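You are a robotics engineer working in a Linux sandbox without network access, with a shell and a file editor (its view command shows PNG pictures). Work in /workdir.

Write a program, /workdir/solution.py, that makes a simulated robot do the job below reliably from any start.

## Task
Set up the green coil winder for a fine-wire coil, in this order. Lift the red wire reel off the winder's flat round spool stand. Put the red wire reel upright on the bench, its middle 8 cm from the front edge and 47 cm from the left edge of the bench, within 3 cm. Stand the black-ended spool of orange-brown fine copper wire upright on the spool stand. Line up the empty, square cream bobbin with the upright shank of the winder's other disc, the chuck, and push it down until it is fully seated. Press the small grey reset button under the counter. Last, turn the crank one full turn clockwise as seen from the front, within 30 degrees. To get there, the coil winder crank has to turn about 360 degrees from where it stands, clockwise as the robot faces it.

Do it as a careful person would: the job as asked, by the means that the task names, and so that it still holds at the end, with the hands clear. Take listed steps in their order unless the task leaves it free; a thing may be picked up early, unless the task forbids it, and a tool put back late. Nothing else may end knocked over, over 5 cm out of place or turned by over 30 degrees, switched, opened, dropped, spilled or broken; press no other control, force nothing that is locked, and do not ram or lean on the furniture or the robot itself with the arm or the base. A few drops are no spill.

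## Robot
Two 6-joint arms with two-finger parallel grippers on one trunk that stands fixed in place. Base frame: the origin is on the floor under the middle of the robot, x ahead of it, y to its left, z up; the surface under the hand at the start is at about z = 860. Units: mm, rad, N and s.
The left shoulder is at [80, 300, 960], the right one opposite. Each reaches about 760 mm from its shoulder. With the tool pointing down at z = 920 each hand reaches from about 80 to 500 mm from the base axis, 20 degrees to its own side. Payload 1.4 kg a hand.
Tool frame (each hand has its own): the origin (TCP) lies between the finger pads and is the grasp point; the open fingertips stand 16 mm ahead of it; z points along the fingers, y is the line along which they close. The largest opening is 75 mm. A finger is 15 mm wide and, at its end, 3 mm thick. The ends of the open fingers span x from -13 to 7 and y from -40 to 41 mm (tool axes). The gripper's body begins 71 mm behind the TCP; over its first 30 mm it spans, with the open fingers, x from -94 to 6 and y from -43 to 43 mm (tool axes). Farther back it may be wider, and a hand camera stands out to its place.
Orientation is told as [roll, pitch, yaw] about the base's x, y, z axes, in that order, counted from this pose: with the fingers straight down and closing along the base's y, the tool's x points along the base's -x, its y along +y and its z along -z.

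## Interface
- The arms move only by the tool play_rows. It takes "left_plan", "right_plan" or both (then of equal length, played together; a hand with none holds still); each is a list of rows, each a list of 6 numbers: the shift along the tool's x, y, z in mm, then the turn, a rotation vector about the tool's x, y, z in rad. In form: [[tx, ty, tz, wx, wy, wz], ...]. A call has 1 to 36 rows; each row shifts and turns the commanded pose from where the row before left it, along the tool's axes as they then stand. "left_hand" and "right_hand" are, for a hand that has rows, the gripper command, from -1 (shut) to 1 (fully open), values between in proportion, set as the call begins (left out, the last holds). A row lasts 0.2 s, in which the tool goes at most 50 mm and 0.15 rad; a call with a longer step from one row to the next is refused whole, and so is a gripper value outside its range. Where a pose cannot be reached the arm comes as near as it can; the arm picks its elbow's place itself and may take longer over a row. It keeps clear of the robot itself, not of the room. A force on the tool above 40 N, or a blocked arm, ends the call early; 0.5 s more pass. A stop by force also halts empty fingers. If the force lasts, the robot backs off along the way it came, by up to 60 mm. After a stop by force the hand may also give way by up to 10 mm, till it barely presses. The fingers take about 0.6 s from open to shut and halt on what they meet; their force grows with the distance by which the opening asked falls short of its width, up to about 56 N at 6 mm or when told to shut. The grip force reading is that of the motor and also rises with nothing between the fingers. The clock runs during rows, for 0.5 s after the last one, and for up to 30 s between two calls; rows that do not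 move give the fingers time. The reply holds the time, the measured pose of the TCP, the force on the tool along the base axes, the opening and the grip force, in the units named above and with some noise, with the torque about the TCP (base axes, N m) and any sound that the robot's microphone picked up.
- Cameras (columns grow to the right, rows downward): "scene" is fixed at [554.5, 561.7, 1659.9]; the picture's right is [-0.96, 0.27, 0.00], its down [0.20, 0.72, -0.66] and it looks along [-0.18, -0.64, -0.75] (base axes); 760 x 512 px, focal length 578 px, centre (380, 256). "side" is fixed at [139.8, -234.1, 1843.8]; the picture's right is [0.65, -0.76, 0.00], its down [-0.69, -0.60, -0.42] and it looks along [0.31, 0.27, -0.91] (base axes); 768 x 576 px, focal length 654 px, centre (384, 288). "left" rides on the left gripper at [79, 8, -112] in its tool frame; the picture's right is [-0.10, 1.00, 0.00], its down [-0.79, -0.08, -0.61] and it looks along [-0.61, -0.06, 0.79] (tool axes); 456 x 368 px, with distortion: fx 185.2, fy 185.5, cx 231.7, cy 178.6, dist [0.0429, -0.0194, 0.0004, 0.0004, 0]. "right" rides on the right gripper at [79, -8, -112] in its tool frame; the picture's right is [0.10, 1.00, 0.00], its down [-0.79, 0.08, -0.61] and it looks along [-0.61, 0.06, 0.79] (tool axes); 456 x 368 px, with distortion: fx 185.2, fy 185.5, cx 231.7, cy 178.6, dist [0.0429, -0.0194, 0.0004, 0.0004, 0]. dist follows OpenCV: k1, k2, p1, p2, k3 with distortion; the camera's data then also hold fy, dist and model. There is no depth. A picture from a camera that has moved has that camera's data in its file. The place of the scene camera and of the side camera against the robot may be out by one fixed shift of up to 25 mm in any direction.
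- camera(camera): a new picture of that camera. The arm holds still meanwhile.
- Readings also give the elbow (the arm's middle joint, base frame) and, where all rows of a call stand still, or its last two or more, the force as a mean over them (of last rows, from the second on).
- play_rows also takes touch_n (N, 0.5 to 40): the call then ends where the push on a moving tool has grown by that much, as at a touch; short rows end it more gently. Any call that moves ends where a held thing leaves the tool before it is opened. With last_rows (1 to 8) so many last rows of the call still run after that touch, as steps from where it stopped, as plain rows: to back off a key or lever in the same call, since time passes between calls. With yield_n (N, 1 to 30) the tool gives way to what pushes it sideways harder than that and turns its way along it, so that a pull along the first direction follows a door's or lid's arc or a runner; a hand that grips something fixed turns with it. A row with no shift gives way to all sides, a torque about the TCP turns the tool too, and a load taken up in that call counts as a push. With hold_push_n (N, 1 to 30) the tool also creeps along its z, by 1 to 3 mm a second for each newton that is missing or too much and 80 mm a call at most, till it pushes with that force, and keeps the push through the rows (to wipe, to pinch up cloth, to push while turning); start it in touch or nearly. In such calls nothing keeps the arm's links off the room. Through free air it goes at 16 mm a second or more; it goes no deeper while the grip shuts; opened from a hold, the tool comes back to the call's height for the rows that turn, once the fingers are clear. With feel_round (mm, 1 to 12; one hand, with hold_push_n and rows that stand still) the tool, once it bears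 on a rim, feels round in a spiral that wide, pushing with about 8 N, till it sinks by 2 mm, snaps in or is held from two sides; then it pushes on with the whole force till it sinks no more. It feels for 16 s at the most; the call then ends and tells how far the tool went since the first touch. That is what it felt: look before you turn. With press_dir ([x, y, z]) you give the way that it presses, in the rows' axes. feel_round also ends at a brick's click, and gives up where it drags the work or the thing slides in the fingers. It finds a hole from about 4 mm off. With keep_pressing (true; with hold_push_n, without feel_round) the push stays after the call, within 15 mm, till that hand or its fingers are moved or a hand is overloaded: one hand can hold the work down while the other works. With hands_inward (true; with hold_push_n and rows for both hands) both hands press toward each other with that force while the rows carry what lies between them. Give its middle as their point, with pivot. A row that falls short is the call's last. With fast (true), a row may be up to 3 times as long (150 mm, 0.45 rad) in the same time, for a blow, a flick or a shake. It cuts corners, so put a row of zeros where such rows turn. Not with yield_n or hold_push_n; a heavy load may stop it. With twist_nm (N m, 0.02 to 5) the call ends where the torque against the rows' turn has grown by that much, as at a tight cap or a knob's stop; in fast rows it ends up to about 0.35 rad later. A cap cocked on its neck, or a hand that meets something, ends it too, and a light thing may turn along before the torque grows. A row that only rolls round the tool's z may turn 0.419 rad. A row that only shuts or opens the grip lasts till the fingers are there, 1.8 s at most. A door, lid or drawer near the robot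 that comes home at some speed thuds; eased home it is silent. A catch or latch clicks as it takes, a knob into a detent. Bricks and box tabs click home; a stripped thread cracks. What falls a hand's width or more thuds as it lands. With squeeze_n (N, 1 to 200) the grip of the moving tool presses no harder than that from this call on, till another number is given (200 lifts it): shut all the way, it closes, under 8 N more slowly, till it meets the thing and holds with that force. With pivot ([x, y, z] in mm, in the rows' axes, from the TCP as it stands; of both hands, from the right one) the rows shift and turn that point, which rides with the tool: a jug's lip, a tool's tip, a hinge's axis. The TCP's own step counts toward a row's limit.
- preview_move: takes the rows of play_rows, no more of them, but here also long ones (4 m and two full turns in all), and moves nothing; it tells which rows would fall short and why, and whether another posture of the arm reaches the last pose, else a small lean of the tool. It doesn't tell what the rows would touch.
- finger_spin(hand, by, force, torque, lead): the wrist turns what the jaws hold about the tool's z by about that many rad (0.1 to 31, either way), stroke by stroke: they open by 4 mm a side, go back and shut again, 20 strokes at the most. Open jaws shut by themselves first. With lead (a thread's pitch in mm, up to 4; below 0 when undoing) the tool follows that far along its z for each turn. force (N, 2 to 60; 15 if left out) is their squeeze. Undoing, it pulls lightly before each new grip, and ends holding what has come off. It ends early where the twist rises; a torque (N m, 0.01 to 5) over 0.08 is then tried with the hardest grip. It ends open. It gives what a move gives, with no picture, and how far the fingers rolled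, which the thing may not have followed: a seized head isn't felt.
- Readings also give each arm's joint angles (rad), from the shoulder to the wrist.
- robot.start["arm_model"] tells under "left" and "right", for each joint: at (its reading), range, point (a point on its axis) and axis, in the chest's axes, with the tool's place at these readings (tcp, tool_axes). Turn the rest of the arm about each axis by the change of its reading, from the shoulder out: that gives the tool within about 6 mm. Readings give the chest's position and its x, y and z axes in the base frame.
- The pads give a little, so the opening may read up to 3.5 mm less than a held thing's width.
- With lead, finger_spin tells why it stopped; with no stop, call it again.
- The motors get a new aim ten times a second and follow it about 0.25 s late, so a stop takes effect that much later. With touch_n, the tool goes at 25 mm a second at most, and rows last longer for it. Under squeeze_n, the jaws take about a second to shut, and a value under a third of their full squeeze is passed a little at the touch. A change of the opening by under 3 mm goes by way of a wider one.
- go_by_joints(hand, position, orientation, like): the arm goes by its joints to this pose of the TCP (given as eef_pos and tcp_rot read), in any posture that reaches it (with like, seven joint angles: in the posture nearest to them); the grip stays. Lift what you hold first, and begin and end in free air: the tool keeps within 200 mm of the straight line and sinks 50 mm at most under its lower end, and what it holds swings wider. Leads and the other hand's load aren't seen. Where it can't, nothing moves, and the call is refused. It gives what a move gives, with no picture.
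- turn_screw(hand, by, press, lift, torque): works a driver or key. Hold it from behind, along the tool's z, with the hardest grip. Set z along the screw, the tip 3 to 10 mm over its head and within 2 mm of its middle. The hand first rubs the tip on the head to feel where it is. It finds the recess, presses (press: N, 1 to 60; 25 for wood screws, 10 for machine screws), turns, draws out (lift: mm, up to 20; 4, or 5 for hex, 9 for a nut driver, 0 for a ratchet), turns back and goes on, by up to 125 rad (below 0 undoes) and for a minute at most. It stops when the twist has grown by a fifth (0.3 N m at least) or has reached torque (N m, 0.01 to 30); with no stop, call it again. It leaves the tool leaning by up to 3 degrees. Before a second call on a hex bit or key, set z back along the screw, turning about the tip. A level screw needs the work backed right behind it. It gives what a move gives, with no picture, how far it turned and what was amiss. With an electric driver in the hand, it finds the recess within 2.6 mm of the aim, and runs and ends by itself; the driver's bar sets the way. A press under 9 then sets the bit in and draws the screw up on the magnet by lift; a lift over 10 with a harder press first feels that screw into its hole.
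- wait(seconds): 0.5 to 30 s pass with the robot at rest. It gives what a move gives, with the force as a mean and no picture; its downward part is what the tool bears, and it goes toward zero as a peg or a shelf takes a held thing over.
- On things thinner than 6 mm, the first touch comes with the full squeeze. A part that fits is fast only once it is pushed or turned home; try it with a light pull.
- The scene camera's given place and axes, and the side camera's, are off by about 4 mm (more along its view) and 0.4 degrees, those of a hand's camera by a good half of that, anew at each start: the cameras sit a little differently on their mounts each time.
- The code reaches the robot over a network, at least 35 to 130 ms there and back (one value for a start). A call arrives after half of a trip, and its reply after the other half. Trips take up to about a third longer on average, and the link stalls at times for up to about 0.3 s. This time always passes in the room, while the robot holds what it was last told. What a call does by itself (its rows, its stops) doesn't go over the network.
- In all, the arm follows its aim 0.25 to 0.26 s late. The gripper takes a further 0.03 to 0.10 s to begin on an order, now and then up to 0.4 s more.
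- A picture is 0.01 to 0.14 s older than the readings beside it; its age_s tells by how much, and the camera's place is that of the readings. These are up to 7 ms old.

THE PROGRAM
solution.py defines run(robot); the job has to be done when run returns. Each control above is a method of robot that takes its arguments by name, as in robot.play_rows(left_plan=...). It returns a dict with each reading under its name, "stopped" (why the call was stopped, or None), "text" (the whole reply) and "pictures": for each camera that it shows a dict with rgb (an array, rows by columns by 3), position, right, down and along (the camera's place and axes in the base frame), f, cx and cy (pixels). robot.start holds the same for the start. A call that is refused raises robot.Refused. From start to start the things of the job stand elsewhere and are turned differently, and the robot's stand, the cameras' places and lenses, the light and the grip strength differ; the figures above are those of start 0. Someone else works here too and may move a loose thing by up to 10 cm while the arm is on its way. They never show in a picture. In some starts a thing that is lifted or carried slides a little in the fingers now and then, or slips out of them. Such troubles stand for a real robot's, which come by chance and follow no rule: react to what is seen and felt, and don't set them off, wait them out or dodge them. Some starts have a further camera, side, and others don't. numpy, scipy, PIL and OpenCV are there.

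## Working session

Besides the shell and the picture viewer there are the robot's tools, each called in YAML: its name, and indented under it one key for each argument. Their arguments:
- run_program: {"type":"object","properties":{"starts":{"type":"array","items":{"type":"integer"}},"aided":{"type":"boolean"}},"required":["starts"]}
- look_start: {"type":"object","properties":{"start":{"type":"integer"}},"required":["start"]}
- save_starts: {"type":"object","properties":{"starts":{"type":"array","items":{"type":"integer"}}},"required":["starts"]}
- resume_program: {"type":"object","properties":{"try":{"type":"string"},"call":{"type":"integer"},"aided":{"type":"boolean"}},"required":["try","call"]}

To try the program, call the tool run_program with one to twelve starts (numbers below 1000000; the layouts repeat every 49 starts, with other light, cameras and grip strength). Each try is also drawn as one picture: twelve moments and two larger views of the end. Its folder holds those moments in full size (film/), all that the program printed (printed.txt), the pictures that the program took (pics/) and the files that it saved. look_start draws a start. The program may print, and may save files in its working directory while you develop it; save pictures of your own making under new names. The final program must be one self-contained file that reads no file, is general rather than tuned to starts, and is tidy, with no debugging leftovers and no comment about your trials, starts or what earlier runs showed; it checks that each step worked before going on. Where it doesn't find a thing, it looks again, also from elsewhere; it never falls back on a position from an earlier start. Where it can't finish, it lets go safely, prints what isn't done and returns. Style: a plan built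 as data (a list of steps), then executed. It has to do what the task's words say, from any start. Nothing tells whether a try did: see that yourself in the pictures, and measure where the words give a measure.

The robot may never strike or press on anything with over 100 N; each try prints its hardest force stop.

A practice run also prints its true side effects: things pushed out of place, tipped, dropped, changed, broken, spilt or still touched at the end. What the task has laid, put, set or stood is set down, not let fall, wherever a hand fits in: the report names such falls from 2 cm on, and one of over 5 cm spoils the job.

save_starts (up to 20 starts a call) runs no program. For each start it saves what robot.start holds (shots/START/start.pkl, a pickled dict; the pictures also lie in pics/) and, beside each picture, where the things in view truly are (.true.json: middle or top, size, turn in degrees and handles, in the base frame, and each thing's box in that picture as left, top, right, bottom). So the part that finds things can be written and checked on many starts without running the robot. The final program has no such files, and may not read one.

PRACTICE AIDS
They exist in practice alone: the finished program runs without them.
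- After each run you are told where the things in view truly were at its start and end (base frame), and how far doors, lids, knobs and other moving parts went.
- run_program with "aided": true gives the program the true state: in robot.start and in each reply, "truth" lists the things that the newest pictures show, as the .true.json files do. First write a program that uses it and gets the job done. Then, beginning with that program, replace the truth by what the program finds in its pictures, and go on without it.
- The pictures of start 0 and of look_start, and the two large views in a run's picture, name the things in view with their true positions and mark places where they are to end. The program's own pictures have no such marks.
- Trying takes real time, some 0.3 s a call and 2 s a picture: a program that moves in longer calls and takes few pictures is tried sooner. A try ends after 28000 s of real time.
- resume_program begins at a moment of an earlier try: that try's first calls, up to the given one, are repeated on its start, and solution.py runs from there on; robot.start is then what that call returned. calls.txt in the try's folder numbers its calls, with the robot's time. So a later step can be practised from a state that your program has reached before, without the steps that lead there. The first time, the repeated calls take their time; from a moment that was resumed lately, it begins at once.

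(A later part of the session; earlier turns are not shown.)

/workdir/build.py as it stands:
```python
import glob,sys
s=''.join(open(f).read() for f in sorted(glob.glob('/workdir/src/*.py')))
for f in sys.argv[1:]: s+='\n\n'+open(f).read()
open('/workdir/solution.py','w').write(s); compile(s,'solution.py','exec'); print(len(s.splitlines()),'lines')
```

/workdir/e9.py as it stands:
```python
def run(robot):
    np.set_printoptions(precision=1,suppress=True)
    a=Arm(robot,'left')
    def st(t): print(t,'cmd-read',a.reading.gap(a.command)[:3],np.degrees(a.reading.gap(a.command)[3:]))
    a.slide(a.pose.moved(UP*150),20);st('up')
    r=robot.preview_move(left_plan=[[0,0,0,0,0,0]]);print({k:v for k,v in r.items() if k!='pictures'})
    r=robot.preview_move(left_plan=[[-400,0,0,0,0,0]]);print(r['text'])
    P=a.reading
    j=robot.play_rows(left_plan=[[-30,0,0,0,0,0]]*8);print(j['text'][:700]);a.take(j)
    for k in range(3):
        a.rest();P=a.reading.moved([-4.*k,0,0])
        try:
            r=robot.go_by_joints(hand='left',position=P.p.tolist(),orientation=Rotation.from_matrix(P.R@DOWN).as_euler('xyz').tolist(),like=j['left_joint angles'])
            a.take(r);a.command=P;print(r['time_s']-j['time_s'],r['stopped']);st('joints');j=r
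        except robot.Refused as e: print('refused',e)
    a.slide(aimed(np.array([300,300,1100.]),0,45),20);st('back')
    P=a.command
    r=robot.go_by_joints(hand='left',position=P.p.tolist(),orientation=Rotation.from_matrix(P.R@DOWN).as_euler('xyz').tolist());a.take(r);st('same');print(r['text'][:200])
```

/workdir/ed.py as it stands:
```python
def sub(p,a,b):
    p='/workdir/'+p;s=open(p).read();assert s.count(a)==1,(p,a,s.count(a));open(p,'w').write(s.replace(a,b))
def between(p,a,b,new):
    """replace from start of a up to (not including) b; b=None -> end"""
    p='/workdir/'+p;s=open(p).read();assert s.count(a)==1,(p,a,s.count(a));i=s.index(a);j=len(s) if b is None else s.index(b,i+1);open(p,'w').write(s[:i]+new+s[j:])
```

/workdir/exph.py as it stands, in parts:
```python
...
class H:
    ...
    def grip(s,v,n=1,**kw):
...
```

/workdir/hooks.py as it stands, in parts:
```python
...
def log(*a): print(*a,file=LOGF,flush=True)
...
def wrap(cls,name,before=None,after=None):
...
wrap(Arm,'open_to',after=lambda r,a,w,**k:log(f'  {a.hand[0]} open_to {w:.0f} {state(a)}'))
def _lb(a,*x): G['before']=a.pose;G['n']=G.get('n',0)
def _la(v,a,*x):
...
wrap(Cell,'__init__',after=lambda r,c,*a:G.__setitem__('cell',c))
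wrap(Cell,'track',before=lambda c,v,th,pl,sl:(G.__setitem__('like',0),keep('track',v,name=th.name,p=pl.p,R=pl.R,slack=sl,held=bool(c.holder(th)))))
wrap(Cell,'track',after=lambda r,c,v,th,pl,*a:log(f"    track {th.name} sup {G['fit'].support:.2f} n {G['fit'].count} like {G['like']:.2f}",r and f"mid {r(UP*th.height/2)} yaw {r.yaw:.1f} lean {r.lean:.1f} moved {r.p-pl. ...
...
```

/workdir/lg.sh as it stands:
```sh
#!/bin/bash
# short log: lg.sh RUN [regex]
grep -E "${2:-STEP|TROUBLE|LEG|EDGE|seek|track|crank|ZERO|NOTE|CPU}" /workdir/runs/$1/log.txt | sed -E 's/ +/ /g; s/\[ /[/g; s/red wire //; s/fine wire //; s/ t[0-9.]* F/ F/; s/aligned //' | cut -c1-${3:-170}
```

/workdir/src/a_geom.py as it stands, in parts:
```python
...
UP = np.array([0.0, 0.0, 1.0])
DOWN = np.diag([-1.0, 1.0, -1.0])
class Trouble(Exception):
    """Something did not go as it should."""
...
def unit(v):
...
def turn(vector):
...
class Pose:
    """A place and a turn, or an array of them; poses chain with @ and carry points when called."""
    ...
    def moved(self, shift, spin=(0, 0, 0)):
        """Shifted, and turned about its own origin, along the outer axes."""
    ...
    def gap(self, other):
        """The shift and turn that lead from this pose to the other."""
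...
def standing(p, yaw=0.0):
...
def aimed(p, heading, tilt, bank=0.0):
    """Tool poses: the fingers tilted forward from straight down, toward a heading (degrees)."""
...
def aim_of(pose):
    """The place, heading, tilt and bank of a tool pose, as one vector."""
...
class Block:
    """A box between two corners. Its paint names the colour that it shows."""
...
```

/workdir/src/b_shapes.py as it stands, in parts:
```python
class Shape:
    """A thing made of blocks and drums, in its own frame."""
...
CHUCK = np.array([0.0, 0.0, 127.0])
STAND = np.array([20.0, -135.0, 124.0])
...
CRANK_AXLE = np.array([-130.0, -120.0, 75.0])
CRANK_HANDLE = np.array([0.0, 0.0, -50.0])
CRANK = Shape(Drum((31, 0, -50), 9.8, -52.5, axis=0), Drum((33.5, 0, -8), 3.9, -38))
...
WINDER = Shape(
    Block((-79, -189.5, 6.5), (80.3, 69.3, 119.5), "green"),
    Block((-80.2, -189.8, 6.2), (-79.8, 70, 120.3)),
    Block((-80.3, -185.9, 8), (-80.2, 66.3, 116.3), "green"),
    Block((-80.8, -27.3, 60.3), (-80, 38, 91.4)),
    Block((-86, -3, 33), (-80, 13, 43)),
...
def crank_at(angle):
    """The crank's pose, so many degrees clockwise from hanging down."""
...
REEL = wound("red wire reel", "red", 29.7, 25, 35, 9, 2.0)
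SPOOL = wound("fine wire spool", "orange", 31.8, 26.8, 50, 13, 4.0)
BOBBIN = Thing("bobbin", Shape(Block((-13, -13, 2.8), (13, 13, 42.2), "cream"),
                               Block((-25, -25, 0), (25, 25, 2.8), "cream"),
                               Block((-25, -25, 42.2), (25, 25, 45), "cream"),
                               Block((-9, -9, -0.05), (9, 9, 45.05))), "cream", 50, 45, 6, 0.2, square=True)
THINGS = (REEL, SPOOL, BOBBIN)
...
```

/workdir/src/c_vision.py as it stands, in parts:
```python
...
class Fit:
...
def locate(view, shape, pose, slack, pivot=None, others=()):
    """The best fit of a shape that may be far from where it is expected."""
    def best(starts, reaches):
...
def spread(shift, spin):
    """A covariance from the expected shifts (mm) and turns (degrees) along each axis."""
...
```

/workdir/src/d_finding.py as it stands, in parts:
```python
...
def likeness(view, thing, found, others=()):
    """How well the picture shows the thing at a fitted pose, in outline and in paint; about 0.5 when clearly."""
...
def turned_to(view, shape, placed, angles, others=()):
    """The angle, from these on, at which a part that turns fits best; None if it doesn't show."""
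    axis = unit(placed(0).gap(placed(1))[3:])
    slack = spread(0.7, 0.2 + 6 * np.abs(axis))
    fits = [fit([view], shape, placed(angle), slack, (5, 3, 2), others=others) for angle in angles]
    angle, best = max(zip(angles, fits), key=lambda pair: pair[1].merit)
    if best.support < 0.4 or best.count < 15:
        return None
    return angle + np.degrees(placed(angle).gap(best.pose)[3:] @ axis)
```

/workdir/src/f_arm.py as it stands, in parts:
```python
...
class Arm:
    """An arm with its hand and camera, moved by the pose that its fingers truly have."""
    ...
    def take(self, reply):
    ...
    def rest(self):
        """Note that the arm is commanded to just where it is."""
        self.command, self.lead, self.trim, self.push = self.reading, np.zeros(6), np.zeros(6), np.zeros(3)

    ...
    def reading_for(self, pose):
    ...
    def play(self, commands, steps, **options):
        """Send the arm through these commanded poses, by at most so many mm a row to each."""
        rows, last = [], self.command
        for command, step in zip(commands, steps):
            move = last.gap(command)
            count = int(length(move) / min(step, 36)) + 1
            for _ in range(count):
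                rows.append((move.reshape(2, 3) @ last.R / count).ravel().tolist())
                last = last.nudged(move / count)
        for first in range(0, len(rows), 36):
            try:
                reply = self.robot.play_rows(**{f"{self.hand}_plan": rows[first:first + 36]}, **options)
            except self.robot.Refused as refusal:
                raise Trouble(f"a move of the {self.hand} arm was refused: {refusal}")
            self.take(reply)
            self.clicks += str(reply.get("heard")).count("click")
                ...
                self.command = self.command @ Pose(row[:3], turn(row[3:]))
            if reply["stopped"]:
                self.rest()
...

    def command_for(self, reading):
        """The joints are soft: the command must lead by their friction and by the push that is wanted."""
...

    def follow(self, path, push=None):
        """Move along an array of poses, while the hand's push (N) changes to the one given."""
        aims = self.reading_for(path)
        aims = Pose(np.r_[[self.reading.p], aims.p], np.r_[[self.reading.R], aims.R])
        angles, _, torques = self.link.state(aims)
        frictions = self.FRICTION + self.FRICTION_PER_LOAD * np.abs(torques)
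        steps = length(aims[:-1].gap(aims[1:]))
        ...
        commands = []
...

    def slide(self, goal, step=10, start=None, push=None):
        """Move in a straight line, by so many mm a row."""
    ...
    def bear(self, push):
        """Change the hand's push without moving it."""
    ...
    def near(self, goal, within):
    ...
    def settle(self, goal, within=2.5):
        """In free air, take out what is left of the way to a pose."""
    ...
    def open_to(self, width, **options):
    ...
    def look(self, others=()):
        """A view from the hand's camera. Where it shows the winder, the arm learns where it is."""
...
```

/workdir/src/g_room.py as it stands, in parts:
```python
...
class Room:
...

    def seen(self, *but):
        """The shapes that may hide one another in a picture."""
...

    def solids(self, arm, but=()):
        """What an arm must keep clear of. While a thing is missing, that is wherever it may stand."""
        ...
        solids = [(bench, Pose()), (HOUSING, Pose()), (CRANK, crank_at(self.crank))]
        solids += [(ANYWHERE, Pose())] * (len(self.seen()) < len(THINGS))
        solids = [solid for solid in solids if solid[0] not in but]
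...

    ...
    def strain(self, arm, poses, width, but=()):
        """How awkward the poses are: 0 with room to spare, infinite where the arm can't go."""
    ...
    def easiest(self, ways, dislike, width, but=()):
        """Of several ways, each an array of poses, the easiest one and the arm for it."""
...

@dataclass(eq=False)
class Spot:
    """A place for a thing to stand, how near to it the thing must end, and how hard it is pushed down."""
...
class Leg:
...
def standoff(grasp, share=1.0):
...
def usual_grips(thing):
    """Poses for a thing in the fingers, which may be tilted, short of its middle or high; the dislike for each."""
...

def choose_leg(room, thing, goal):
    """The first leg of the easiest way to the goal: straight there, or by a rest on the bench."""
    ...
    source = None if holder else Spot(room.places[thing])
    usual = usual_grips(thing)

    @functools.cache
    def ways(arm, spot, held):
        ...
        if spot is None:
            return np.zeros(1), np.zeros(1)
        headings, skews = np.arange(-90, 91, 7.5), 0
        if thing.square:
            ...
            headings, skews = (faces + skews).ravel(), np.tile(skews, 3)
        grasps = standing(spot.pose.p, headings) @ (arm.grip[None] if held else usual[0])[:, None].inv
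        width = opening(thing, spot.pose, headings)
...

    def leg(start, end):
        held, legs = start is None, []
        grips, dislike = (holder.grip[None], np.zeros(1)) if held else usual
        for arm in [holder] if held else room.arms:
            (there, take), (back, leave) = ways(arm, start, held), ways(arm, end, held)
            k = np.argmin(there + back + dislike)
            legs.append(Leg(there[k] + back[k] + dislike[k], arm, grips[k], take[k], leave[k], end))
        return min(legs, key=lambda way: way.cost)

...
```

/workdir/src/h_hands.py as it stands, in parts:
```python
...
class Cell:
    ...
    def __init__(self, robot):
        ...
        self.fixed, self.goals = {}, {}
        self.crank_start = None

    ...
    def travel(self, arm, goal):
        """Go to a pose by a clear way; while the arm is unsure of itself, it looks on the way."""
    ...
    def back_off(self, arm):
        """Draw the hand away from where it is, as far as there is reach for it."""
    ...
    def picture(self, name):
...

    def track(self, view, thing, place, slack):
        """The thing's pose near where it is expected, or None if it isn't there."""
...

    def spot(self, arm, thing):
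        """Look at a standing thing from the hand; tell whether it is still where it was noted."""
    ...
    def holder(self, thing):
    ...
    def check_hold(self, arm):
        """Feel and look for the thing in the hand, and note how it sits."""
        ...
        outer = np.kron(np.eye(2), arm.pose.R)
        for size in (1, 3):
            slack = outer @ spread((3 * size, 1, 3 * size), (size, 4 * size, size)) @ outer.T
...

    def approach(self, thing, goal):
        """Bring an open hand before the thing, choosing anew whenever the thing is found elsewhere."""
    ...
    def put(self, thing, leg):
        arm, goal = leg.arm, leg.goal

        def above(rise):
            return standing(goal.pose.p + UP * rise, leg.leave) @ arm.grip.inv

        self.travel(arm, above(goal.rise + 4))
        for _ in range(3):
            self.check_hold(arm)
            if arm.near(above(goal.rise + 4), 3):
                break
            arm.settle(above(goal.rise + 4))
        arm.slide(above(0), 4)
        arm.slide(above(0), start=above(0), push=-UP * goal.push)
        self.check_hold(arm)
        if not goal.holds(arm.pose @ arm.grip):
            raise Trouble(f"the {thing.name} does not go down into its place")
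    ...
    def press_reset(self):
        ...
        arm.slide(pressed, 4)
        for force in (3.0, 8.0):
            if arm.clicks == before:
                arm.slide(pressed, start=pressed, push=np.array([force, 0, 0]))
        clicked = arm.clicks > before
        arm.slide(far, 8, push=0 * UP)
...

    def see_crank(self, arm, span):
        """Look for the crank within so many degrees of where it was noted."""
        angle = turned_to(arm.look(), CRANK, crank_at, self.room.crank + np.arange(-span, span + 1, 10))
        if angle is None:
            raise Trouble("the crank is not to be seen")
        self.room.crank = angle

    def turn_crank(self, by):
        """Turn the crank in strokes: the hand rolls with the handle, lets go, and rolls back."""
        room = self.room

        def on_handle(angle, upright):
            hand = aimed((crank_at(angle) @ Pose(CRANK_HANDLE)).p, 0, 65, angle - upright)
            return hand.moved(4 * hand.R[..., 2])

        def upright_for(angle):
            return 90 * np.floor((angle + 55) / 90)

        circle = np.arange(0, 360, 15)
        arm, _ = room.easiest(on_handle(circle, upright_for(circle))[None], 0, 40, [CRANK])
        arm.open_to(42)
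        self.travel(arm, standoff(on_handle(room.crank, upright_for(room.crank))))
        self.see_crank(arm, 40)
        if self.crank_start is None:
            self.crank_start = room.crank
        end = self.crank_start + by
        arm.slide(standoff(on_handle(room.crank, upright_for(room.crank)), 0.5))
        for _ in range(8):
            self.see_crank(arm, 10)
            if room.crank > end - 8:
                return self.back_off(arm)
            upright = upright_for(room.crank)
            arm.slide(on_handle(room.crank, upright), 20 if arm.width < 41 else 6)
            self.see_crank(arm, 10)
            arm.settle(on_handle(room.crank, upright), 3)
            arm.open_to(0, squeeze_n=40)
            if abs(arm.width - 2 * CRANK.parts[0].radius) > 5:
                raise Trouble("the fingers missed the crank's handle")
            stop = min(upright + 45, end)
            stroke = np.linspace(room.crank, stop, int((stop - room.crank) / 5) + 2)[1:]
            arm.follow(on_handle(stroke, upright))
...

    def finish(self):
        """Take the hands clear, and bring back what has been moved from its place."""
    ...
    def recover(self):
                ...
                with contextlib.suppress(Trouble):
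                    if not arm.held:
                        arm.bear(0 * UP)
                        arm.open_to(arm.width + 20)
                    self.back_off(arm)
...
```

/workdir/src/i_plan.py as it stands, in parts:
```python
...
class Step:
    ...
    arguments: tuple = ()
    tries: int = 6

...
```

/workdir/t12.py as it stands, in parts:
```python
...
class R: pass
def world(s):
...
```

run_program:
  starts: [3]
  aided: true

```text
start 3: the program crashed; ended at 2 s after 1 calls; force stops 0; side effects: none; picture: runs/016_start3/film.png
truly, at the start (base frame, mm): insulated wire reel middle [715.0, 296.0, 1001.0], turned -60.0 degrees; winding bench top [860.0, -350.0, 860.0], turned -90.0 degrees; fine copper wire spool middle [598.0, 501.0, 885.0], turned 108.0 degrees; winder spool stand top [760.0, 295.0, 984.0], turned -90.0 degrees; coil bobbin middle [682.0, 560.0, 882.0], turned 2.0 degrees; winder chuck top [740.0, 430.0, 987.0], turned -90.0 degrees; coil winder reset button middle [657.0, 435.0, 898.0], slid to -0.0 (shut 0.0, open 3.0); coil winder crank middle [625.0, 310.0, 899.0], turned to -0.0 degrees (shut 0.0, open 360.0); varnish brush middle [686.0, -130.0, 867.0], turned -170.0 degrees; new field coil middle [586.0, -20.0, 876.0], turned -90.0 degrees; coil winder spindle middle [740.0, 430.0, 986.0], turned to 0.0 degrees (shut 0.0, open 360.0); winding bench left drawer middle [734.0, 150.0, 743.0], slid to 0.0 (shut 0.0, open 386.0); varnish tin middle [746.0, -20.0, 890.0], turned -90.0 degrees
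truly, at the end (base frame, mm): insulated wire reel middle [715.0, 296.0, 1001.0], turned -60.0 degrees; winding bench top [860.0, -350.0, 860.0], turned -90.0 degrees; fine copper wire spool middle [598.0, 501.0, 885.0], turned 108.0 degrees; winder spool stand top [760.0, 295.0, 984.0], turned -90.0 degrees; coil bobbin middle [682.0, 560.0, 882.0], turned 2.0 degrees; winder chuck top [740.0, 430.0, 987.0], turned -90.0 degrees; coil winder reset button middle [657.0, 435.0, 898.0], slid to -0.0 (shut 0.0, open 3.0); coil winder crank middle [625.0, 310.0, 899.0], turned to -0.0 degrees (shut 0.0, open 360.0); varnish brush middle [686.0, -130.0, 867.0], turned -170.0 degrees; new field coil middle [586.0, -20.0, 876.0], turned -90.0 degrees; coil winder spindle middle [740.0, 430.0, 986.0], turned to 0.0 degrees (shut 0.0, open 360.0); varnish tin middle [746.0, -20.0, 890.0], turned -90.0 degrees
truly, parts that move: coil winder reset button slides from 0 (shut) to 3 (open) mm: -0 at the start, -0 to -0 on the way, -0 at the end; coil winder crank turns from 0 (shut) to 360 (open) degrees: -0 at the start, -0 to -0 on the way, -0 at the end; coil winder spindle turns from 0 (shut) to 360 (open) degrees: 0 at the start, 0 to 0 on the way, 0 at the end; winding bench left drawer slides from 0 (shut) to 386 (open) mm: 0 at the start, 0 to 0 on the way, 0 at the end
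Traceback (most recent call last):
  File "solution.py", line 1445, in run
    a.slide(a.pose.moved(UP*150),20);st('up')
    ~~~~~~~^^^^^^^^^^^^^^^^^^^^^^^^^
  File "solution.py", line 807, in slide
    self.follow(start.nudged(np.linspace(0, 1, count + 1)[1:, None] * move), push)
    ~~~~~~~~~~~^^^^^^^^^^^^^^^^^^^^^^^^^^^^^^^^^^^^^^^^^^^^^^^^^^^^^^^^^^^^^^^^^^^
  File "solution.py", line 800, in follow
    self.play(commands + commands[-1:], [*(1.2 * steps + 4), 4])
    ~~~~~~~~~^^^^^^^^^^^^^^^^^^^^^^^^^^^^^^^^^^^^^^^^^^^^^^^^^^^
  File "solution.py", line 780, in play
    raise Trouble(f"the {self.hand} arm fell short of its way")
<run_path>.Trouble: the left arm fell short of its way
```

```bash
cd /workdir && sed -i 's/a.slide(a.pose.moved(UP\*150),20);st(.up.)/a.slide(a.pose.moved(UP*100),20);a.slide(aimed(np.array([400,300,1100.]),0,50),20);st("up")/; s/\[\[-30,0,0,0,0,0\]\]\*8/[[0,0,30,0,0,0]]*8/; s/\[\[-400,0,0,0,0,0\]\]/[[0,0,400,0,0,0]]/' e9.py && python build.py e9.py
```

```text
1458 lines
```

run_program:
  starts: [3]
  aided: true

```text
start 3: the program ran to its end; ended at 15 s after 10 calls; force stops 0; side effects: none; picture: runs/017_start3/film.png
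truly, at the start (base frame, mm): insulated wire reel middle [715.0, 296.0, 1001.0], turned -60.0 degrees; winding bench top [860.0, -350.0, 860.0], turned -90.0 degrees; fine copper wire spool middle [598.0, 501.0, 885.0], turned 108.0 degrees; winder spool stand top [760.0, 295.0, 984.0], turned -90.0 degrees; coil bobbin middle [682.0, 560.0, 882.0], turned 2.0 degrees; winder chuck top [740.0, 430.0, 987.0], turned -90.0 degrees; coil winder reset button middle [657.0, 435.0, 898.0], slid to -0.0 (shut 0.0, open 3.0); coil winder crank middle [625.0, 310.0, 899.0], turned to -0.0 degrees (shut 0.0, open 360.0); varnish brush middle [686.0, -130.0, 867.0], turned -170.0 degrees; new field coil middle [586.0, -20.0, 876.0], turned -90.0 degrees; coil winder spindle middle [740.0, 430.0, 986.0], turned to 0.0 degrees (shut 0.0, open 360.0); winding bench left drawer middle [734.0, 150.0, 743.0], slid to 0.0 (shut 0.0, open 386.0); varnish tin middle [746.0, -20.0, 890.0], turned -90.0 degrees
truly, at the end (base frame, mm): insulated wire reel middle [715.0, 296.0, 1001.0], turned -60.0 degrees; winding bench top [860.0, -350.0, 860.0], turned -90.0 degrees; fine copper wire spool middle [598.0, 501.0, 885.0], turned 108.0 degrees; winder spool stand top [760.0, 295.0, 984.0], turned -90.0 degrees; coil bobbin middle [682.0, 560.0, 882.0], turned 2.0 degrees; winder chuck top [740.0, 430.0, 987.0], turned -90.0 degrees; coil winder reset button middle [657.0, 435.0, 898.0], slid to -0.0 (shut 0.0, open 3.0); coil winder crank middle [625.0, 310.0, 899.0], turned to -0.0 degrees (shut 0.0, open 360.0); varnish brush middle [686.0, -130.0, 867.0], turned -170.0 degrees; new field coil middle [586.0, -20.0, 876.0], turned -90.0 degrees; varnish tin middle [746.0, -20.0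, 890.0], turned -90.0 degrees
truly, parts that move: coil winder reset button slides from 0 (shut) to 3 (open) mm: -0 at the start, -0 to -0 on the way, -0 at the end; coil winder crank turns from 0 (shut) to 360 (open) degrees: -0 at the start, -0 to -0 on the way, -0 at the end; coil winder spindle turns from 0 (shut) to 360 (open) degrees: 0 at the start, 0 to 0 on the way, 0 at the end; winding bench left drawer slides from 0 (shut) to 386 (open) mm: 0 at the start, 0 to 0 on the way, 0 at the end
 'centre': [682.0, 560.0, 882.0], 'size': [50.0, 50.0, 45.0], 'yaw': 2.0, 'tilt': 0, 'foot_top_z': [860.0, 905.0]}, {'name': 'winder chuck', 'top': [740.0, 430.0, 987.0], 'size': [54.0, 54.0], 'yaw': -90.0}, {'name': 'coil winder reset button', 'centre': [657.0, 435.0, 898.0], 'handles': [[654.0, 435.0, 898.0]], 'moves': 'slides', 'axis': [1.0, 0.0, 0.0], 'now': -0.0, 'shut_open': [0.0, 3.0]}, {'name': 'coil winder crank', 'centre': [625.0, 310.0, 899.0], 'handles': [[610.0, 310.0, 885.0]], 'moves': 'turns', 'axis': [1.0, 0.0, 0.0], 'pivot': [660.0, 310.0, 935.0], 'now': -0.0, 'shut_open': [0.0, 360.0]}, {'name': 'varnish brush', 'centre': [686.0, -130.0, 867.0], 'size': [176.0, 41.0, 13.0], 'yaw': -170.0, 'tilt': 0, 'foot_top_z': [860.0, 873.0], 'handles': [[737.0, -121.0, 866.0]]}, {'name': 'new field coil', 'centre': [586.0, -20.0, 876.0], 'size': [74.0, 64.0, 33.0], 'yaw': -90.0, 'tilt': 0, 'foot_top_z': [860.0, 893.0]}, {'name': 'coil winder spindle', 'centre': [740.0, 430.0, 986.0], 'moves': 'turns', 'axis': [0.0, 0.0, 1.0], 'pivot': [740.0, 430.0, 860.0], 'now': 0.0, 'shut_open': [0.0, 360.0]}, {'name': 'varnish tin', 'centre': [746.0, -20.0, 890.0], 'size': [80.0, 80.0, 60.0], 'yaw': -90.0, 'tilt': 0, 'foot_top_z': [860.0, 920.0]}]}
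every row is in reach
time_s: 7.6
left_eef_pos: [579.0, 299.6, 947.2]
left_tcp_rot: [-0.013, -0.864, 0.009]
left_ft_force: [-5.1, 0.4, 0.2]
left_moment: [-0.02, 0.1, 0.0]
left_width: 75.0
left_grip_force: 0.0
left_joint angles: [-0.002, 0.394, 0.0, 1.684, 0.197, 1.562, 0.003]
left_elbow: [181.7, 300.6, 1202.5]
right_eef_pos: [399.5, -302.6, 884.6]
right_tcp_rot: [-0.007, -0.009, 0.002]
right_ft_force: [0.4, 0.0, 0.1]
right_moment: [0.0, 0.0, -0.01]
right_width: 75.0
right_grip_force: 0.1
right_joint angles: [-0.003, 0.468, 0.0, 1.627, 1.038, 1.578, -0.005]
right_elbow: [201.9, -299.8, 1197.4]
left joints allow a turn about the tool's z of: [2.094, -2.094]
chest position: [-0.1, 0.1, 960.0]
chest axes: [[1.0, 0.0,
0.8000000000000007 None
joints cmd-read [-0.3  0.4 -0.5] [0.  0.2 0.2]
0.7999999999999989 None
joints cmd-read [-1.5  0.3  3.3] [ 0.  -0.5  0. ]
0.8000000000000007 None
joints cmd-read [-1.4 -0.2  4.2] [ 0.  -0.5 -0. ]
back cmd-read [ 0.6 -0.2  3.4] [ 0.2 -0.4  0. ]
same cmd-read [ 0.5 -0.1  3.3] [ 0.2 -0.4  0. ]
time_s: 14.8
left_eef_pos: [298.2, 300.4, 1099.7]
left_tcp_rot: [0.005, -0.783, -0.007]
left_ft_force: [-1.0, -0.3, -1.8]
left_moment: [0.0, -0.02, -0.04]
left_width: 75.0
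left_grip_force: 0.0
left_jo
```

```bash
cd /workdir && ./lg.sh 015_start3 " go |TROUBLE|NOTE|open_to" 135 | sed -n '/row 8: the arm is str/,/STEP press/p' | head -48 | sed -E 's/ w[0-9.]+ g.*//'; grep -h "out of reach" -r runs/01[45]*/calls.txt | head -5 | cut -c1-300; sed -n 1,3p runs/015_start3/calls.txt | cut -c1-300
```

```text
NOTE left hand out of reach, approached as far as the arm can row 8 (row 8: the arm is stretched; short by 3.0 mm and 0.017 rad)
TROUBLE the left arm fell short of its way
 l go 13 to [-154.7 -60.1 89.1 -0.3 60.7 3.2] miss [-1.4 0.9 -22.7] [-0.7 2.3 0. ] F[5.3 1.7 -0.6]
 l go 6 to [-154.2 -60.3 88.4 -0.3 61.1 2.9] miss [-1.3 -0.1 -23.8] [-0.7 2.2 -0.1] F[4.2 1.3 -1.7]
 l go 6 to [-154.2 -60.3 88.4 -0.3 61.1 2.9] miss [0.2 0.4 -10.8] [-0.3 1.2 -0.1] F[-0.2 -0.2 -3.3]
 l go 3 to [-154.2 -60.3 88.4 -0.3 61.1 2.9] miss [1.1 0.5 -5.3] [-0.2 0.5 -0.1] F[4.5 1.5 -1.4]
 l go 2 to [-154.4 -60.3 88.4 -0.4 61.1 2.9] miss [-0.3 0.1 -8.2] [-0.2 1. 0.2] F[2.8 1. -1.4]
 l go 3 to [-154.4 -60.3 88.4 -0.4 61.1 2.9] miss [-0. 0.5 -3.2] [-0.2 0.4 -0.1] F[5.8 1.5 -3.3]
 l go 1 to [-154.4 -60.3 88.4 -0.4 61.1 2.9] miss [0.1 -0.2 -2.1] [0. -0.2 0. ] F[2.8 1.5 -0.8]
 l go 8 to [-154.6 -60.3 56.4 -0.3 61.2 2.9] miss [2.3 -0.6 -0.2] [0.1 -0.6 0. ] F[-0.1 -0.4 3.3]
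 l go 1 to [-154.6 -60.3 56.4 -0.3 61.2 2.9] miss [2.2 0.6 0. ] [0.1 -0.6 0. ] F[4. 0.3 2. ]
 l go 1 to [-152.9 -60.5 57.6 -0.3 61.9 3.1] miss [1.2 -0.4 0.1] [0.1 -0.3 -0.1] F[2.5 0.4 -0.1]
 l open_to 65 F[3.1 -0.4 -0.7]
 l go 12 to [-205.1 -62. 100.2 -0.4 62.1 3.1] miss [0.8 1.6 -11.9] [-0.1 1. 0. ] F[3.9 -0.6 -0.5]
 l open_to 65 F[3.5 0.4 0. ]
 l go 5 to [-217.9 -60. 72.4 -0. 80. 0. ] miss [-0.2 -0. -15.7] [-0.4 1.7 0.2] F[0.3 -0.6 2.3]
 l go 4 to [-188.6 -60.2 59. -0. 80. -0. ] miss [0.7 -0. -13. ] [-0.4 1. -0. ] F[-4.2 -1.1 1.1]
 l go 4 to [-188.6 -60.2 59. -0. 80. 0. ] miss [-1.6 -0.4 -20.4] [-0.4 2.3 -0. ] F[4.1 1.5 -2.4]
 l go 6 to [-188.6 -60.2 59. -0. 80. 0. ] miss [-0.9 1.1 -9.6] [-0.4 1.3 0.3] F[3.7 1.2 -2.4]
 l go 3 to [-188.6 -60.2 59. -0. 80. 0. ] miss [0.8 -1. -4.8] [-0.2 0.1 -0.1] F[4.4 0.4 -2.9]
 l go 4 to [-159.1 -60.2 46.3 -0. 80. 0. ] miss [0.7 -0. -7.2] [-0.1 0.2 -0.3] F[-3.3 0.1 1.6]
 l go 3 to [-158.9 -61.6 47.2 -0. 80. 0. ] miss [1.2 0.1 -9.4] [-0.3 0.7 0. ] F[0.4 1.5 -1. ]
 l go 3 to [-158.9 -61.6 47.2 -0. 80. 0. ] miss [-0.6 0. -5.6] [0. 0.6 -0.1] F[2.4 1.3 -2.3]
 l go 2 to [-158.9 -61.6 47.2 -0. 80. 0. ] miss [-0.9 -0.5 -4.6] [-0.1 0.3 -0.1] F[2.9 1.6 -1.5]
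 l open_to 0 F[2.3 0.8 0.2]
 l go 1 to [-159.8 -61.8 43.2 -0.2 79.7 -0.1] miss [-0. -0.1 -0.2] [-0. 0. -0.] F[2.7 0.9 -0.1]
 l go 6 to [-159.8 -61.8 75.2 -0.2 79.7 -0.1] miss [0.8 0.4 -8. ] [-0.3 0.4 0.1] F[-0.1 0.1 -2.8]
 l go 1 to [-159.8 -61.8 75.2 -0.2 79.7 -0.1] miss [1.5 -0.5 -4.6] [0. 0.2 -0.2] F[2.9 -0.2 -4.1]
 l go 15 to [-2. 0.2 212.2 0.2 80. -0.2] miss [4.8 1.4 -12.9] [-0.5 0.5 0.1] F[3.5 1.1 2.8]
 l go 4 to [-2.2 0.3 212. 0.2 79.9 -0.3] miss [4.9 0.5 -4.7] [-0.2 -0.1 -0.1] F[-0.8 -1. -1.2]
 l go 2 to [-2.2 0.3 212. 0.2 79.9 -0.3] miss [2.6 0.9 -12.3] [0. 0.8 -0.1] F[-3.2 -1.9 -2.1]
 l go 4 to [-2.2 0.3 212. 0.2 79.9 -0.3] miss [0.9 -0.6 -9. ] [-0.2 0.8 0.1] F[8.1 2.7 1. ]
 l go 8 to [-3.1 0.4 210.9 0.3 72.5 -0.1] miss [1.5 0.3 -3.1] [-0.1 -0.6 0.3] F[0.5 0.9 1.1]
 l go 1 to [-3.1 0.4 210.9 0.3 72.5 -0.1] miss [1.4 0.1 -5.9] [-0.2 -0.2 0.4] F[3.1 1.3 1.4]
 l go 2 to [-3.1 0.4 210.9 0.3 72.5 -0.1] miss [-3.1 0.3 10.7] [0.5 -1. -0. ] F[-4.1 -0.6 -0.4]
 l go 3 to [-3. 0.3 211.1 0.3 72.5 -0.1] miss [2.8 -2.3 -29. ] [-0.6 2.3 -0.1] F[6.1 2.1 -0.8]
 l go 8 to [-3. 0.3 211.1 0.3 72.5 -0.1] miss [-5.3 -1.3 17.3] [0.4 -1.3 0.2] F[-2.6 -1.3 0. ]
 l go 5 to [-3. 0.3 211.1 0.3 72.5 -0.1] miss [3.3 1.4 4. ] [0.5 -1.9 0.2] F[-0.8 -0.7 1.2]
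 l go 12 to [-3. 0.3 169.1 0.3 72.5 -0.1] miss [4.3 1.6 3.5] [0.4 -1.5 0.2] F[5. 0.8 0.9]
 l go 1 to [-3. 0.3 169.1 0.3 72.5 -0.1] miss [4.6 1.2 -0.2] [0. -1.2 0.4] F[-11.6 -2.4 5.9]
 l go 1 to [-1.1 2.8 173.6 0.7 73.6 -0.1] miss [0.7 -0.5 1.7] [-0. -0.5 -0.2] F[-5.6 -2.5 0.3]
 l open_to 65 F[-1.6 0.6 0.5]
 l go 11 to [-58.7 2.2 204. 0.5 74.1 -0.1] miss [3.3 0.6 -23.4] [-0.4 1.3 0.5] F[12.1 2.8 1.7]
 l open_to 0 F[5.3 2.3 -0.2]
 l go 10 to [-156. 5. 42. -0. 58. 0.] miss [0.8 -1.9 -23.6] [-0.5 1.6 0.8] F[-0.7 -1.4 2.8]
TROUBLE the left arm was stopped: stopped in row 4 (left hand): the force on the tool passed its limit at 40 N (the readings are from a
 l go 1 to [-150.6 -0. 15.3 0.4 56.7 -0.9] miss [0.1 -0.2 -0.2] [-0. 0.1 -0.1] F[-3.2 -1. 0. ]
 l open_to 20 F[-1.4 -1.1 0.8]
1 2.4 s play_rows
2 4.8 s play_rows
3 6.8 s play_rows
```

```bash
cd /workdir
python - <<'E'
from ed import *
f='src/f_arm.py'
between(f,'''            if reply["stopped"]:''','''    def command_for(''','''            if reply["stopped"] or "out of reach" in reply["text"]:
                self.regain()
                raise Trouble(f"the {self.hand} arm was stopped: {reply['stopped'] or 'out of reach'}")

    def regain(self):
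        """Rows count from the commanded pose, which a stop leaves unknown: command one close by anew."""
        self.rest()
        for back in (3, 10, 25):
            pose = self.reading.moved(back * unit(self.link.foot - self.reading.p))
            with contextlib.suppress(self.robot.Refused):
                self.take(self.robot.go_by_joints(hand=self.hand, position=pose.p.tolist(),
                                                  orientation=Rotation.from_matrix(pose.R @ DOWN).as_euler("xyz").tolist()))
                self.command = pose
                return

''')
sub(f,'''        aims = self.reading_for(path)
        aims = Pose(''','''        aims = self.reading_for(path)
        if self.link.room(aims).min() < min(self.link.room(self.reading), 0) - 2:
            raise Trouble(f"the {self.hand} arm does not reach that far")
        aims = Pose(''')
sub(f,'''        self.command, self.lead, self.trim, self.push = self.reading, np.zeros(6), np.zeros(6), np.zeros(3)''','''        self.command, self.lead, self.trim, self.push = self.reading, np.zeros(6), np.zeros(6), np.zeros(3)''')

f='src/g_room.py'
between(f,'''    def seen(self, *but):''','''    def solids(''','''    def things(self):
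        """The pose of each thing that is known to stand somewhere or to be in a hand."""
        return {**self.places, **{arm.held: arm.pose @ arm.grip for arm in self.arms if arm.held}}

    def seen(self, *but):
        """The shapes, beside the winder, that may hide something in a picture."""
        brim = [] if self.front is None else [(Shape(Block((0, -900, -45), (3, 900, 1))), Pose((self.front, 0, 0)))]
        return brim + [(thing.shape, place) for thing, place in self.things().items() if thing not in but]

''')
sub(f,'len(self.seen()) < len(THINGS)','len(self.things()) < len(THINGS)')
sub(f,'''    usual = usual_grips(thing)
''','''    grips = {False: usual_grips(thing), True: holder and leaning_grips(holder.grip)}
''')
sub(f,'''(arm.grip[None] if held else usual[0])[:, None].inv''','''grips[held][0][:, None].inv''')
sub(f,'''            return np.zeros(1), np.zeros(1)
''','''            return np.zeros((2, len(grips[held][1])))
''')
sub(f,'''        held, legs = start is None, []
        grips, dislike = (holder.grip[None], np.zeros(1)) if held else usual
''','''        held, legs = start is None, []
        poses, dislike = grips[held]
''')
sub(f,'arm, grips[k], take[k]','arm, poses[k], take[k]')
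sub(f,'''def choose_leg(room''','''def leaning_grips(grip):
    """A held thing may be set down leaning a little, as if it sat differently in the fingers."""
    lean = np.arange(-4.0, 5, 2)
    return grip @ Pose(R=turn(np.radians(lean)[:, None] * [0, 1, 0])), (lean / 2) ** 2


def choose_leg(room''')
sub(f,'''@dataclass(eq=False)
class Spot:''','''def on_handle(angle, bank):
    """Tool poses that pinch the crank's handle, with the hand rolled about the axle by a bank."""
    hand = aimed((crank_at(angle) @ Pose(CRANK_HANDLE)).p, 0, 65, bank)
    return hand.moved(4 * hand.R[..., 2])


def choose_stroke(room, arm, end):
    """The longest easy stroke toward an angle of the crank: its angles, and the hand's bank for each."""
    bank, span = np.array([(bank, span) for bank in range(-45, 31, 15) for span in range(15, 46 - bank, 15)]).T
    span = np.clip(end - room.crank, -span, span)
    gone = span[:, None] * np.linspace(0, 1, 19)
    angles, banks = room.crank + gone, (np.sign(span) * bank)[:, None] + gone
    costs = room.strain(arm, on_handle(angles, banks), 42, [CRANK]).max(1) - np.abs(span) / 8 + np.abs(banks).max(1) / 30
    if not np.isfinite(costs.min()):
        raise Trouble(f"the {arm.hand} hand cannot turn the crank from there")
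    return angles[costs.argmin()], banks[costs.argmin()]


@dataclass(eq=False)
class Spot:''')

f='src/d_finding.py'
sub(f,'spread(0.7, 0.2 + 6','spread(1.2, 0.2 + 6')
sub(f,'if best.support < 0.4 or best.count < 15:','if best.merit < 3.1:')

f='src/h_hands.py'
between(f,'''    def track(self''','''    def spot(''','''    def track(self, view, thing, place, *slacks):
        """The thing's pose near where it is expected, or None if it isn't there. A wider slack must fit better."""
        others = [(WINDER, Pose()), *self.room.seen(thing)]
        fits = [locate(view, thing.shape, place, slack, place(UP * thing.height * 0.7), others) for slack in slacks]
        found = fits[np.argmax([f.merit * 0.9 ** k for k, f in enumerate(fits)])]
        shows = thing.square or likeness(view, thing, found, others) > 0.25
        return found.pose if shows and found.support > 0.42 and found.count > 25 else None

''')
between(f,'''        for size in (1, 3):''','''    def approach(''','''        slack = outer @ spread((3, 1, 3), (1, 4, 1)) @ outer.T
        place = self.track(view, arm.held, arm.pose @ arm.grip, slack, 9 * slack)
        if place is None:
            raise Trouble(f"the {arm.held.name} does not show in the fingers")
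        arm.grip = arm.pose.inv @ place

''')
between(f,'''        arm, goal = leg.arm, leg.goal
''','''        arm.slide(above(0), 4)''','''        arm, goal = leg.arm, leg.goal
        lean = leg.grip.inv @ arm.grip

        def above(rise):
            return standing(goal.pose.p + UP * rise, leg.leave) @ lean @ arm.grip.inv

        self.travel(arm, above(goal.rise + 4))
        self.check_hold(arm)
        for _ in range(3):
            if not arm.near(above(goal.rise + 4), 3):
                arm.settle(above(goal.rise + 4))
                self.check_hold(arm)
        if not arm.near(above(goal.rise + 4), 7):
            raise Trouble(f"the {thing.name} does not come over its place")
''')
sub(f,'''        for force in (3.0, 8.0):
            if arm.clicks == before:
                arm.slide(pressed, start=pressed, push=np.array([force, 0, 0]))
        clicked''','''        for force in (3.5, 8.0):
            arm.slide(pressed, start=pressed, push=np.array([force, 0, 0]))
            if arm.clicks > before:
                break
        clicked''')
between(f,'''    def see_crank(''','''    def finish(''','''    def see_crank(self, arm, span):
        """Look for the crank within so many degrees of where it was noted; tell whether it shows."""
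        room = self.room
        angle = turned_to(arm.look(room.seen()), CRANK, crank_at, room.crank + np.arange(-span, span, 10), room.seen())
        room.crank = room.crank if angle is None else angle
        return angle is not None

    def face_crank(self, arm):
        """Bring the hand before the crank's handle, and see for sure where that stands."""
        for share in (1.0, 0.6, 1.4, 1.0):
            noted = self.room.crank
            self.travel(arm, standoff(on_handle(noted, 0), share))
            if self.see_crank(arm, 180) and abs(self.room.crank - noted) < 10:
                return
        raise Trouble("the crank is not to be seen")

    def stroke(self, arm, end):
        """Pinch the handle, roll the hand along with it, and let go."""
        room, girth = self.room, 2 * CRANK.parts[0].radius
        angles, banks = choose_stroke(room, arm, end)
        ready = on_handle(angles[0], banks[0])
        if np.linalg.norm(arm.pose.p - ready.p) > 15:
            self.travel(arm, standoff(ready, 0.6))
            arm.look(room.seen())
            arm.slide(ready, 6)
        else:
            arm.slide(ready, 20)
        self.see_crank(arm, 10)
        arm.settle(on_handle(room.crank, banks[0]), 3)
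        arm.open_to(0, squeeze_n=40)
        if abs(arm.width - girth) > 5:
            raise Trouble("the fingers missed the crank's handle")
        try:
            arm.follow(on_handle(np.linspace(room.crank, angles[-1], len(banks)), banks)[1:])
        finally:
            _, y, z = arm.pose((0, 0, -4)) - CRANK_AXLE
            room.crank += (np.degrees(np.arctan2(y, -z)) - room.crank + 180) % 360 - 180
        if abs(arm.width - girth) > 5:
            raise Trouble("the crank's handle left the fingers")
        arm.open_to(42)

    def turn_crank(self, by):
        """Turn the crank in strokes, as the handle is fixed and would roll out of a still hand."""
        room, circle = self.room, np.arange(0, 360, 15)
        ways = on_handle(circle, np.outer([45, 30, 10], (-1) ** np.arange(len(circle))))
        arm, _ = room.easiest(ways, np.array([0, 3, 8]), 42, [CRANK])
        arm.open_to(42)
        self.face_crank(arm)
        self.crank_end = room.crank + by if self.crank_end is None else self.crank_end
        for _ in range(24):
            if abs(room.crank - self.crank_end) < 8:
                self.back_off(arm)
                self.face_crank(arm)
                if abs(room.crank - self.crank_end) < 12:
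                    return
            self.stroke(arm, self.crank_end)
        raise Trouble("the crank does not follow the hand")

''')
sub(f,'self.crank_start = None','self.crank_end = None')
sub(f,'''                    if not arm.held:
                        arm.bear(0 * UP)
''','''                    if not arm.held:
                        arm.bear(0 * UP)
''')
f='src/i_plan.py'
sub(f,'tries: int = 6','tries: int = 10')
E
sed -i 's/def _lb(a,\*x)/def _lb(a,*x)/; s/before=lambda c,v,th,pl,sl:(/before=lambda c,v,th,pl,sl,*x:(/' hooks.py
cat >> hooks.py <<'E'
wrap(None,'choose_stroke',after=lambda r,*a:log(f'STROKE {r[0][0]:.0f}-{r[0][-1]:.0f} bank {r[1][0]:.0f}'))
wrap(Arm,'regain',after=lambda r,a:log('REGAIN',a.reading.gap(a.command)[:3]))
E
cat > t12m.py <<'E'
from t12 import *
for s in range(int(sys.argv[1]),49,2):
    room,O=world(s);line=f'{s:2d} {O[:2].astype(int)}';t0=time.time()
    for th,goal in((REEL,Spot(Pose((-130,-250,0)))),(SPOOL,Spot(Pose(STAND))),(BOBBIN,Spot(Pose(CHUCK)))):
        line+=' |'
        for k in range(3):
            try: l=choose_leg(room,th,goal)
            except Trouble as e: line+=' FAIL';room.places[th]=goal.pose;break
            line+=f' {l.arm.hand[0]}{aim_of(l.grip.inv)[4]:.0f}:{l.cost:.0f}';room.places[th]=l.goal.pose
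            if l.goal is goal: break
    circle=np.arange(0,360,15);ways=on_handle(circle,np.outer([45,30,10],(-1)**np.arange(24)))
    try:
        arm,k=room.easiest(ways,np.array([0,3,8]),42,[CRANK]);line+=f' | crank {arm.hand[0]}{k}';n=0
        while room.crank<355: a,b=choose_stroke(room,arm,360);room.crank=a[-1];n+=1
        line+=f' {n}'
    except Trouble as e: line+=' FAIL'
    print(line,flush=True)
E
(python t12m.py 0 > /tmp/a0 & python t12m.py 1 > /tmp/a1; wait); sort -n /tmp/a0 /tmp/a1
```

```text
 0 [590  30] | r55:1 | r55:0 | l60:1 | crank l2 6
 1 [590  80] | r55:0 | r55:0 | l55:1 | crank l2 5
 2 [590  80] | r55:0 | r55:0 | l55:0 | crank l2 5
 3 [740 430] | l70:2 | l75:2 | l60:2 l75:3 | crank l2 5
 4 [590  80] | r55:0 | r55:0 | l55:0 | crank l2 5
 5 [590 130] | r60:0 | r60:0 | l50:0 | crank l2 5
 6 [590  80] | r55:0 | r55:0 | l55:0 | crank l2 5
 7 [590  80] | r55:0 | r55:0 | l55:1 | crank l2 5
 8 [590 130] | r50:2 | r60:0 | l50:0 | crank l2 5
 9 [590  80] | r55:0 | r55:0 | l55:3 | crank l2 5
10 [590 180] | r55:0 | l60:0 | l50:1 | crank l2 5
11 [590 -20] | r50:0 | r50:0 | r60:2 | crank r2 5
12 [590  30] | r55:0 | r55:0 | l60:1 | crank l2 6
13 [590  80] | r55:0 | r55:0 | l55:1 | crank l2 5
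14 [590  80] | r50:0 | r65:1 | l55:0 | crank l2 5
15 [590 -20] | r55:0 | r50:0 | l55:0 l70:1 | crank r2 5
16 [590  80] | r60:1 | r55:0 | l55:1 | crank l2 5
17 [590  80] | r60:0 | r55:0 | l55:2 | crank l2 5
18 [590 -20] | r50:0 | r50:0 | l50:0 l70:1 | crank r2 5
19 [540  30] | l60:0 | r50:0 | l55:1 | crank l2 6
20 [590  80] | r55:0 | r60:0 | l55:1 | crank l2 5
21 [590 -20] | r55:0 | r50:0 | l50:0 l70:1 | crank r2 5
22 [590  80] | l60:1 | r55:0 | l55:1 | crank l2 5
23 [590  80] | r60:0 | r55:0 | l60:6 | crank l2 5
24 [540  30] | r55:0 | r50:0 | l55:0 | crank l2 6
25 [590 130] | r60:0 | l65:0 | l50:0 | crank l2 5
26 [590 -20] | r55:0 | r50:0 | r60:7 | crank r2 5
27 [590  30] | r55:1 | r55:0 | l60:2 | crank l2 6
28 [590  80] | r55:0 | l50:0 r55:0 | l60:8 | crank l2 5
29 [590  80] | r60:1 | r60:0 | l55:0 | crank l2 5
30 [590 130] | l60:0 | l60:1 | l60:5 | crank l2 5
31 [590  80] | r60:1 | r55:0 | l55:0 | crank l2 5
32 [590  80] | r55:0 | l70:1 | l60:7 | crank l2 5
33 [590  30] | r55:0 | r55:0 | l60:1 | crank l2 6
34 [590  80] | r55:0 | r55:0 | l55:0 | crank l2 5
35 [590  80] | r55:0 | r55:0 | l55:1 | crank l2 5
36 [590 -20] | r50:1 | r50:0 | FAIL | crank r2 5
37 [590  80] | r55:0 | r55:0 | l55:0 | crank l2 5
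38 [590  80] | l60:1 | r55:0 | l55:1 | crank l2 5
39 [590 -20] | r55:1 | r50:0 | r60:2 | crank r2 5
40 [590 -20] | r55:0 | r50:0 | l50:1 l70:1 | crank r2 5
41 [590 130] | r65:1 | r60:0 | l50:0 | crank l2 5
42 [590  80] | r55:0 | l70:1 | l55:0 | crank l2 5
43 [590  80] | r55:0 | r55:0 | l55:1 | crank l2 5
44 [590 -20] | r50:1 | r50:0 | r60:2 | crank r2 5
45 [590  80] | r60:1 | r55:0 | l55:0 | crank l2 5
46 [590  30] | r60:1 | r55:0 | l60:2 | crank l2 6
47 [590  80] | r55:0 | r65:0 | l55:5 | crank l2 5
48 [590  80] | r55:0 | r55:0 | l55:0 | crank l2 5
```

```bash
cd /workdir && python - <<'E'
from ed import *
f='src/h_hands.py'
between(f,'''        room, circle = self.room''','''        arm.open_to(42)
        self.face''','''        room, poses = self.room, on_handle(*np.mgrid[0:360:15, -45:46:15].reshape(2, -1))
        arm = min(self.arms, key=lambda arm: np.minimum(room.strain(arm, poses, 42, [CRANK]), 10).sum())
''')
E
python build.py hooks.py
```

```text
1568 lines
```

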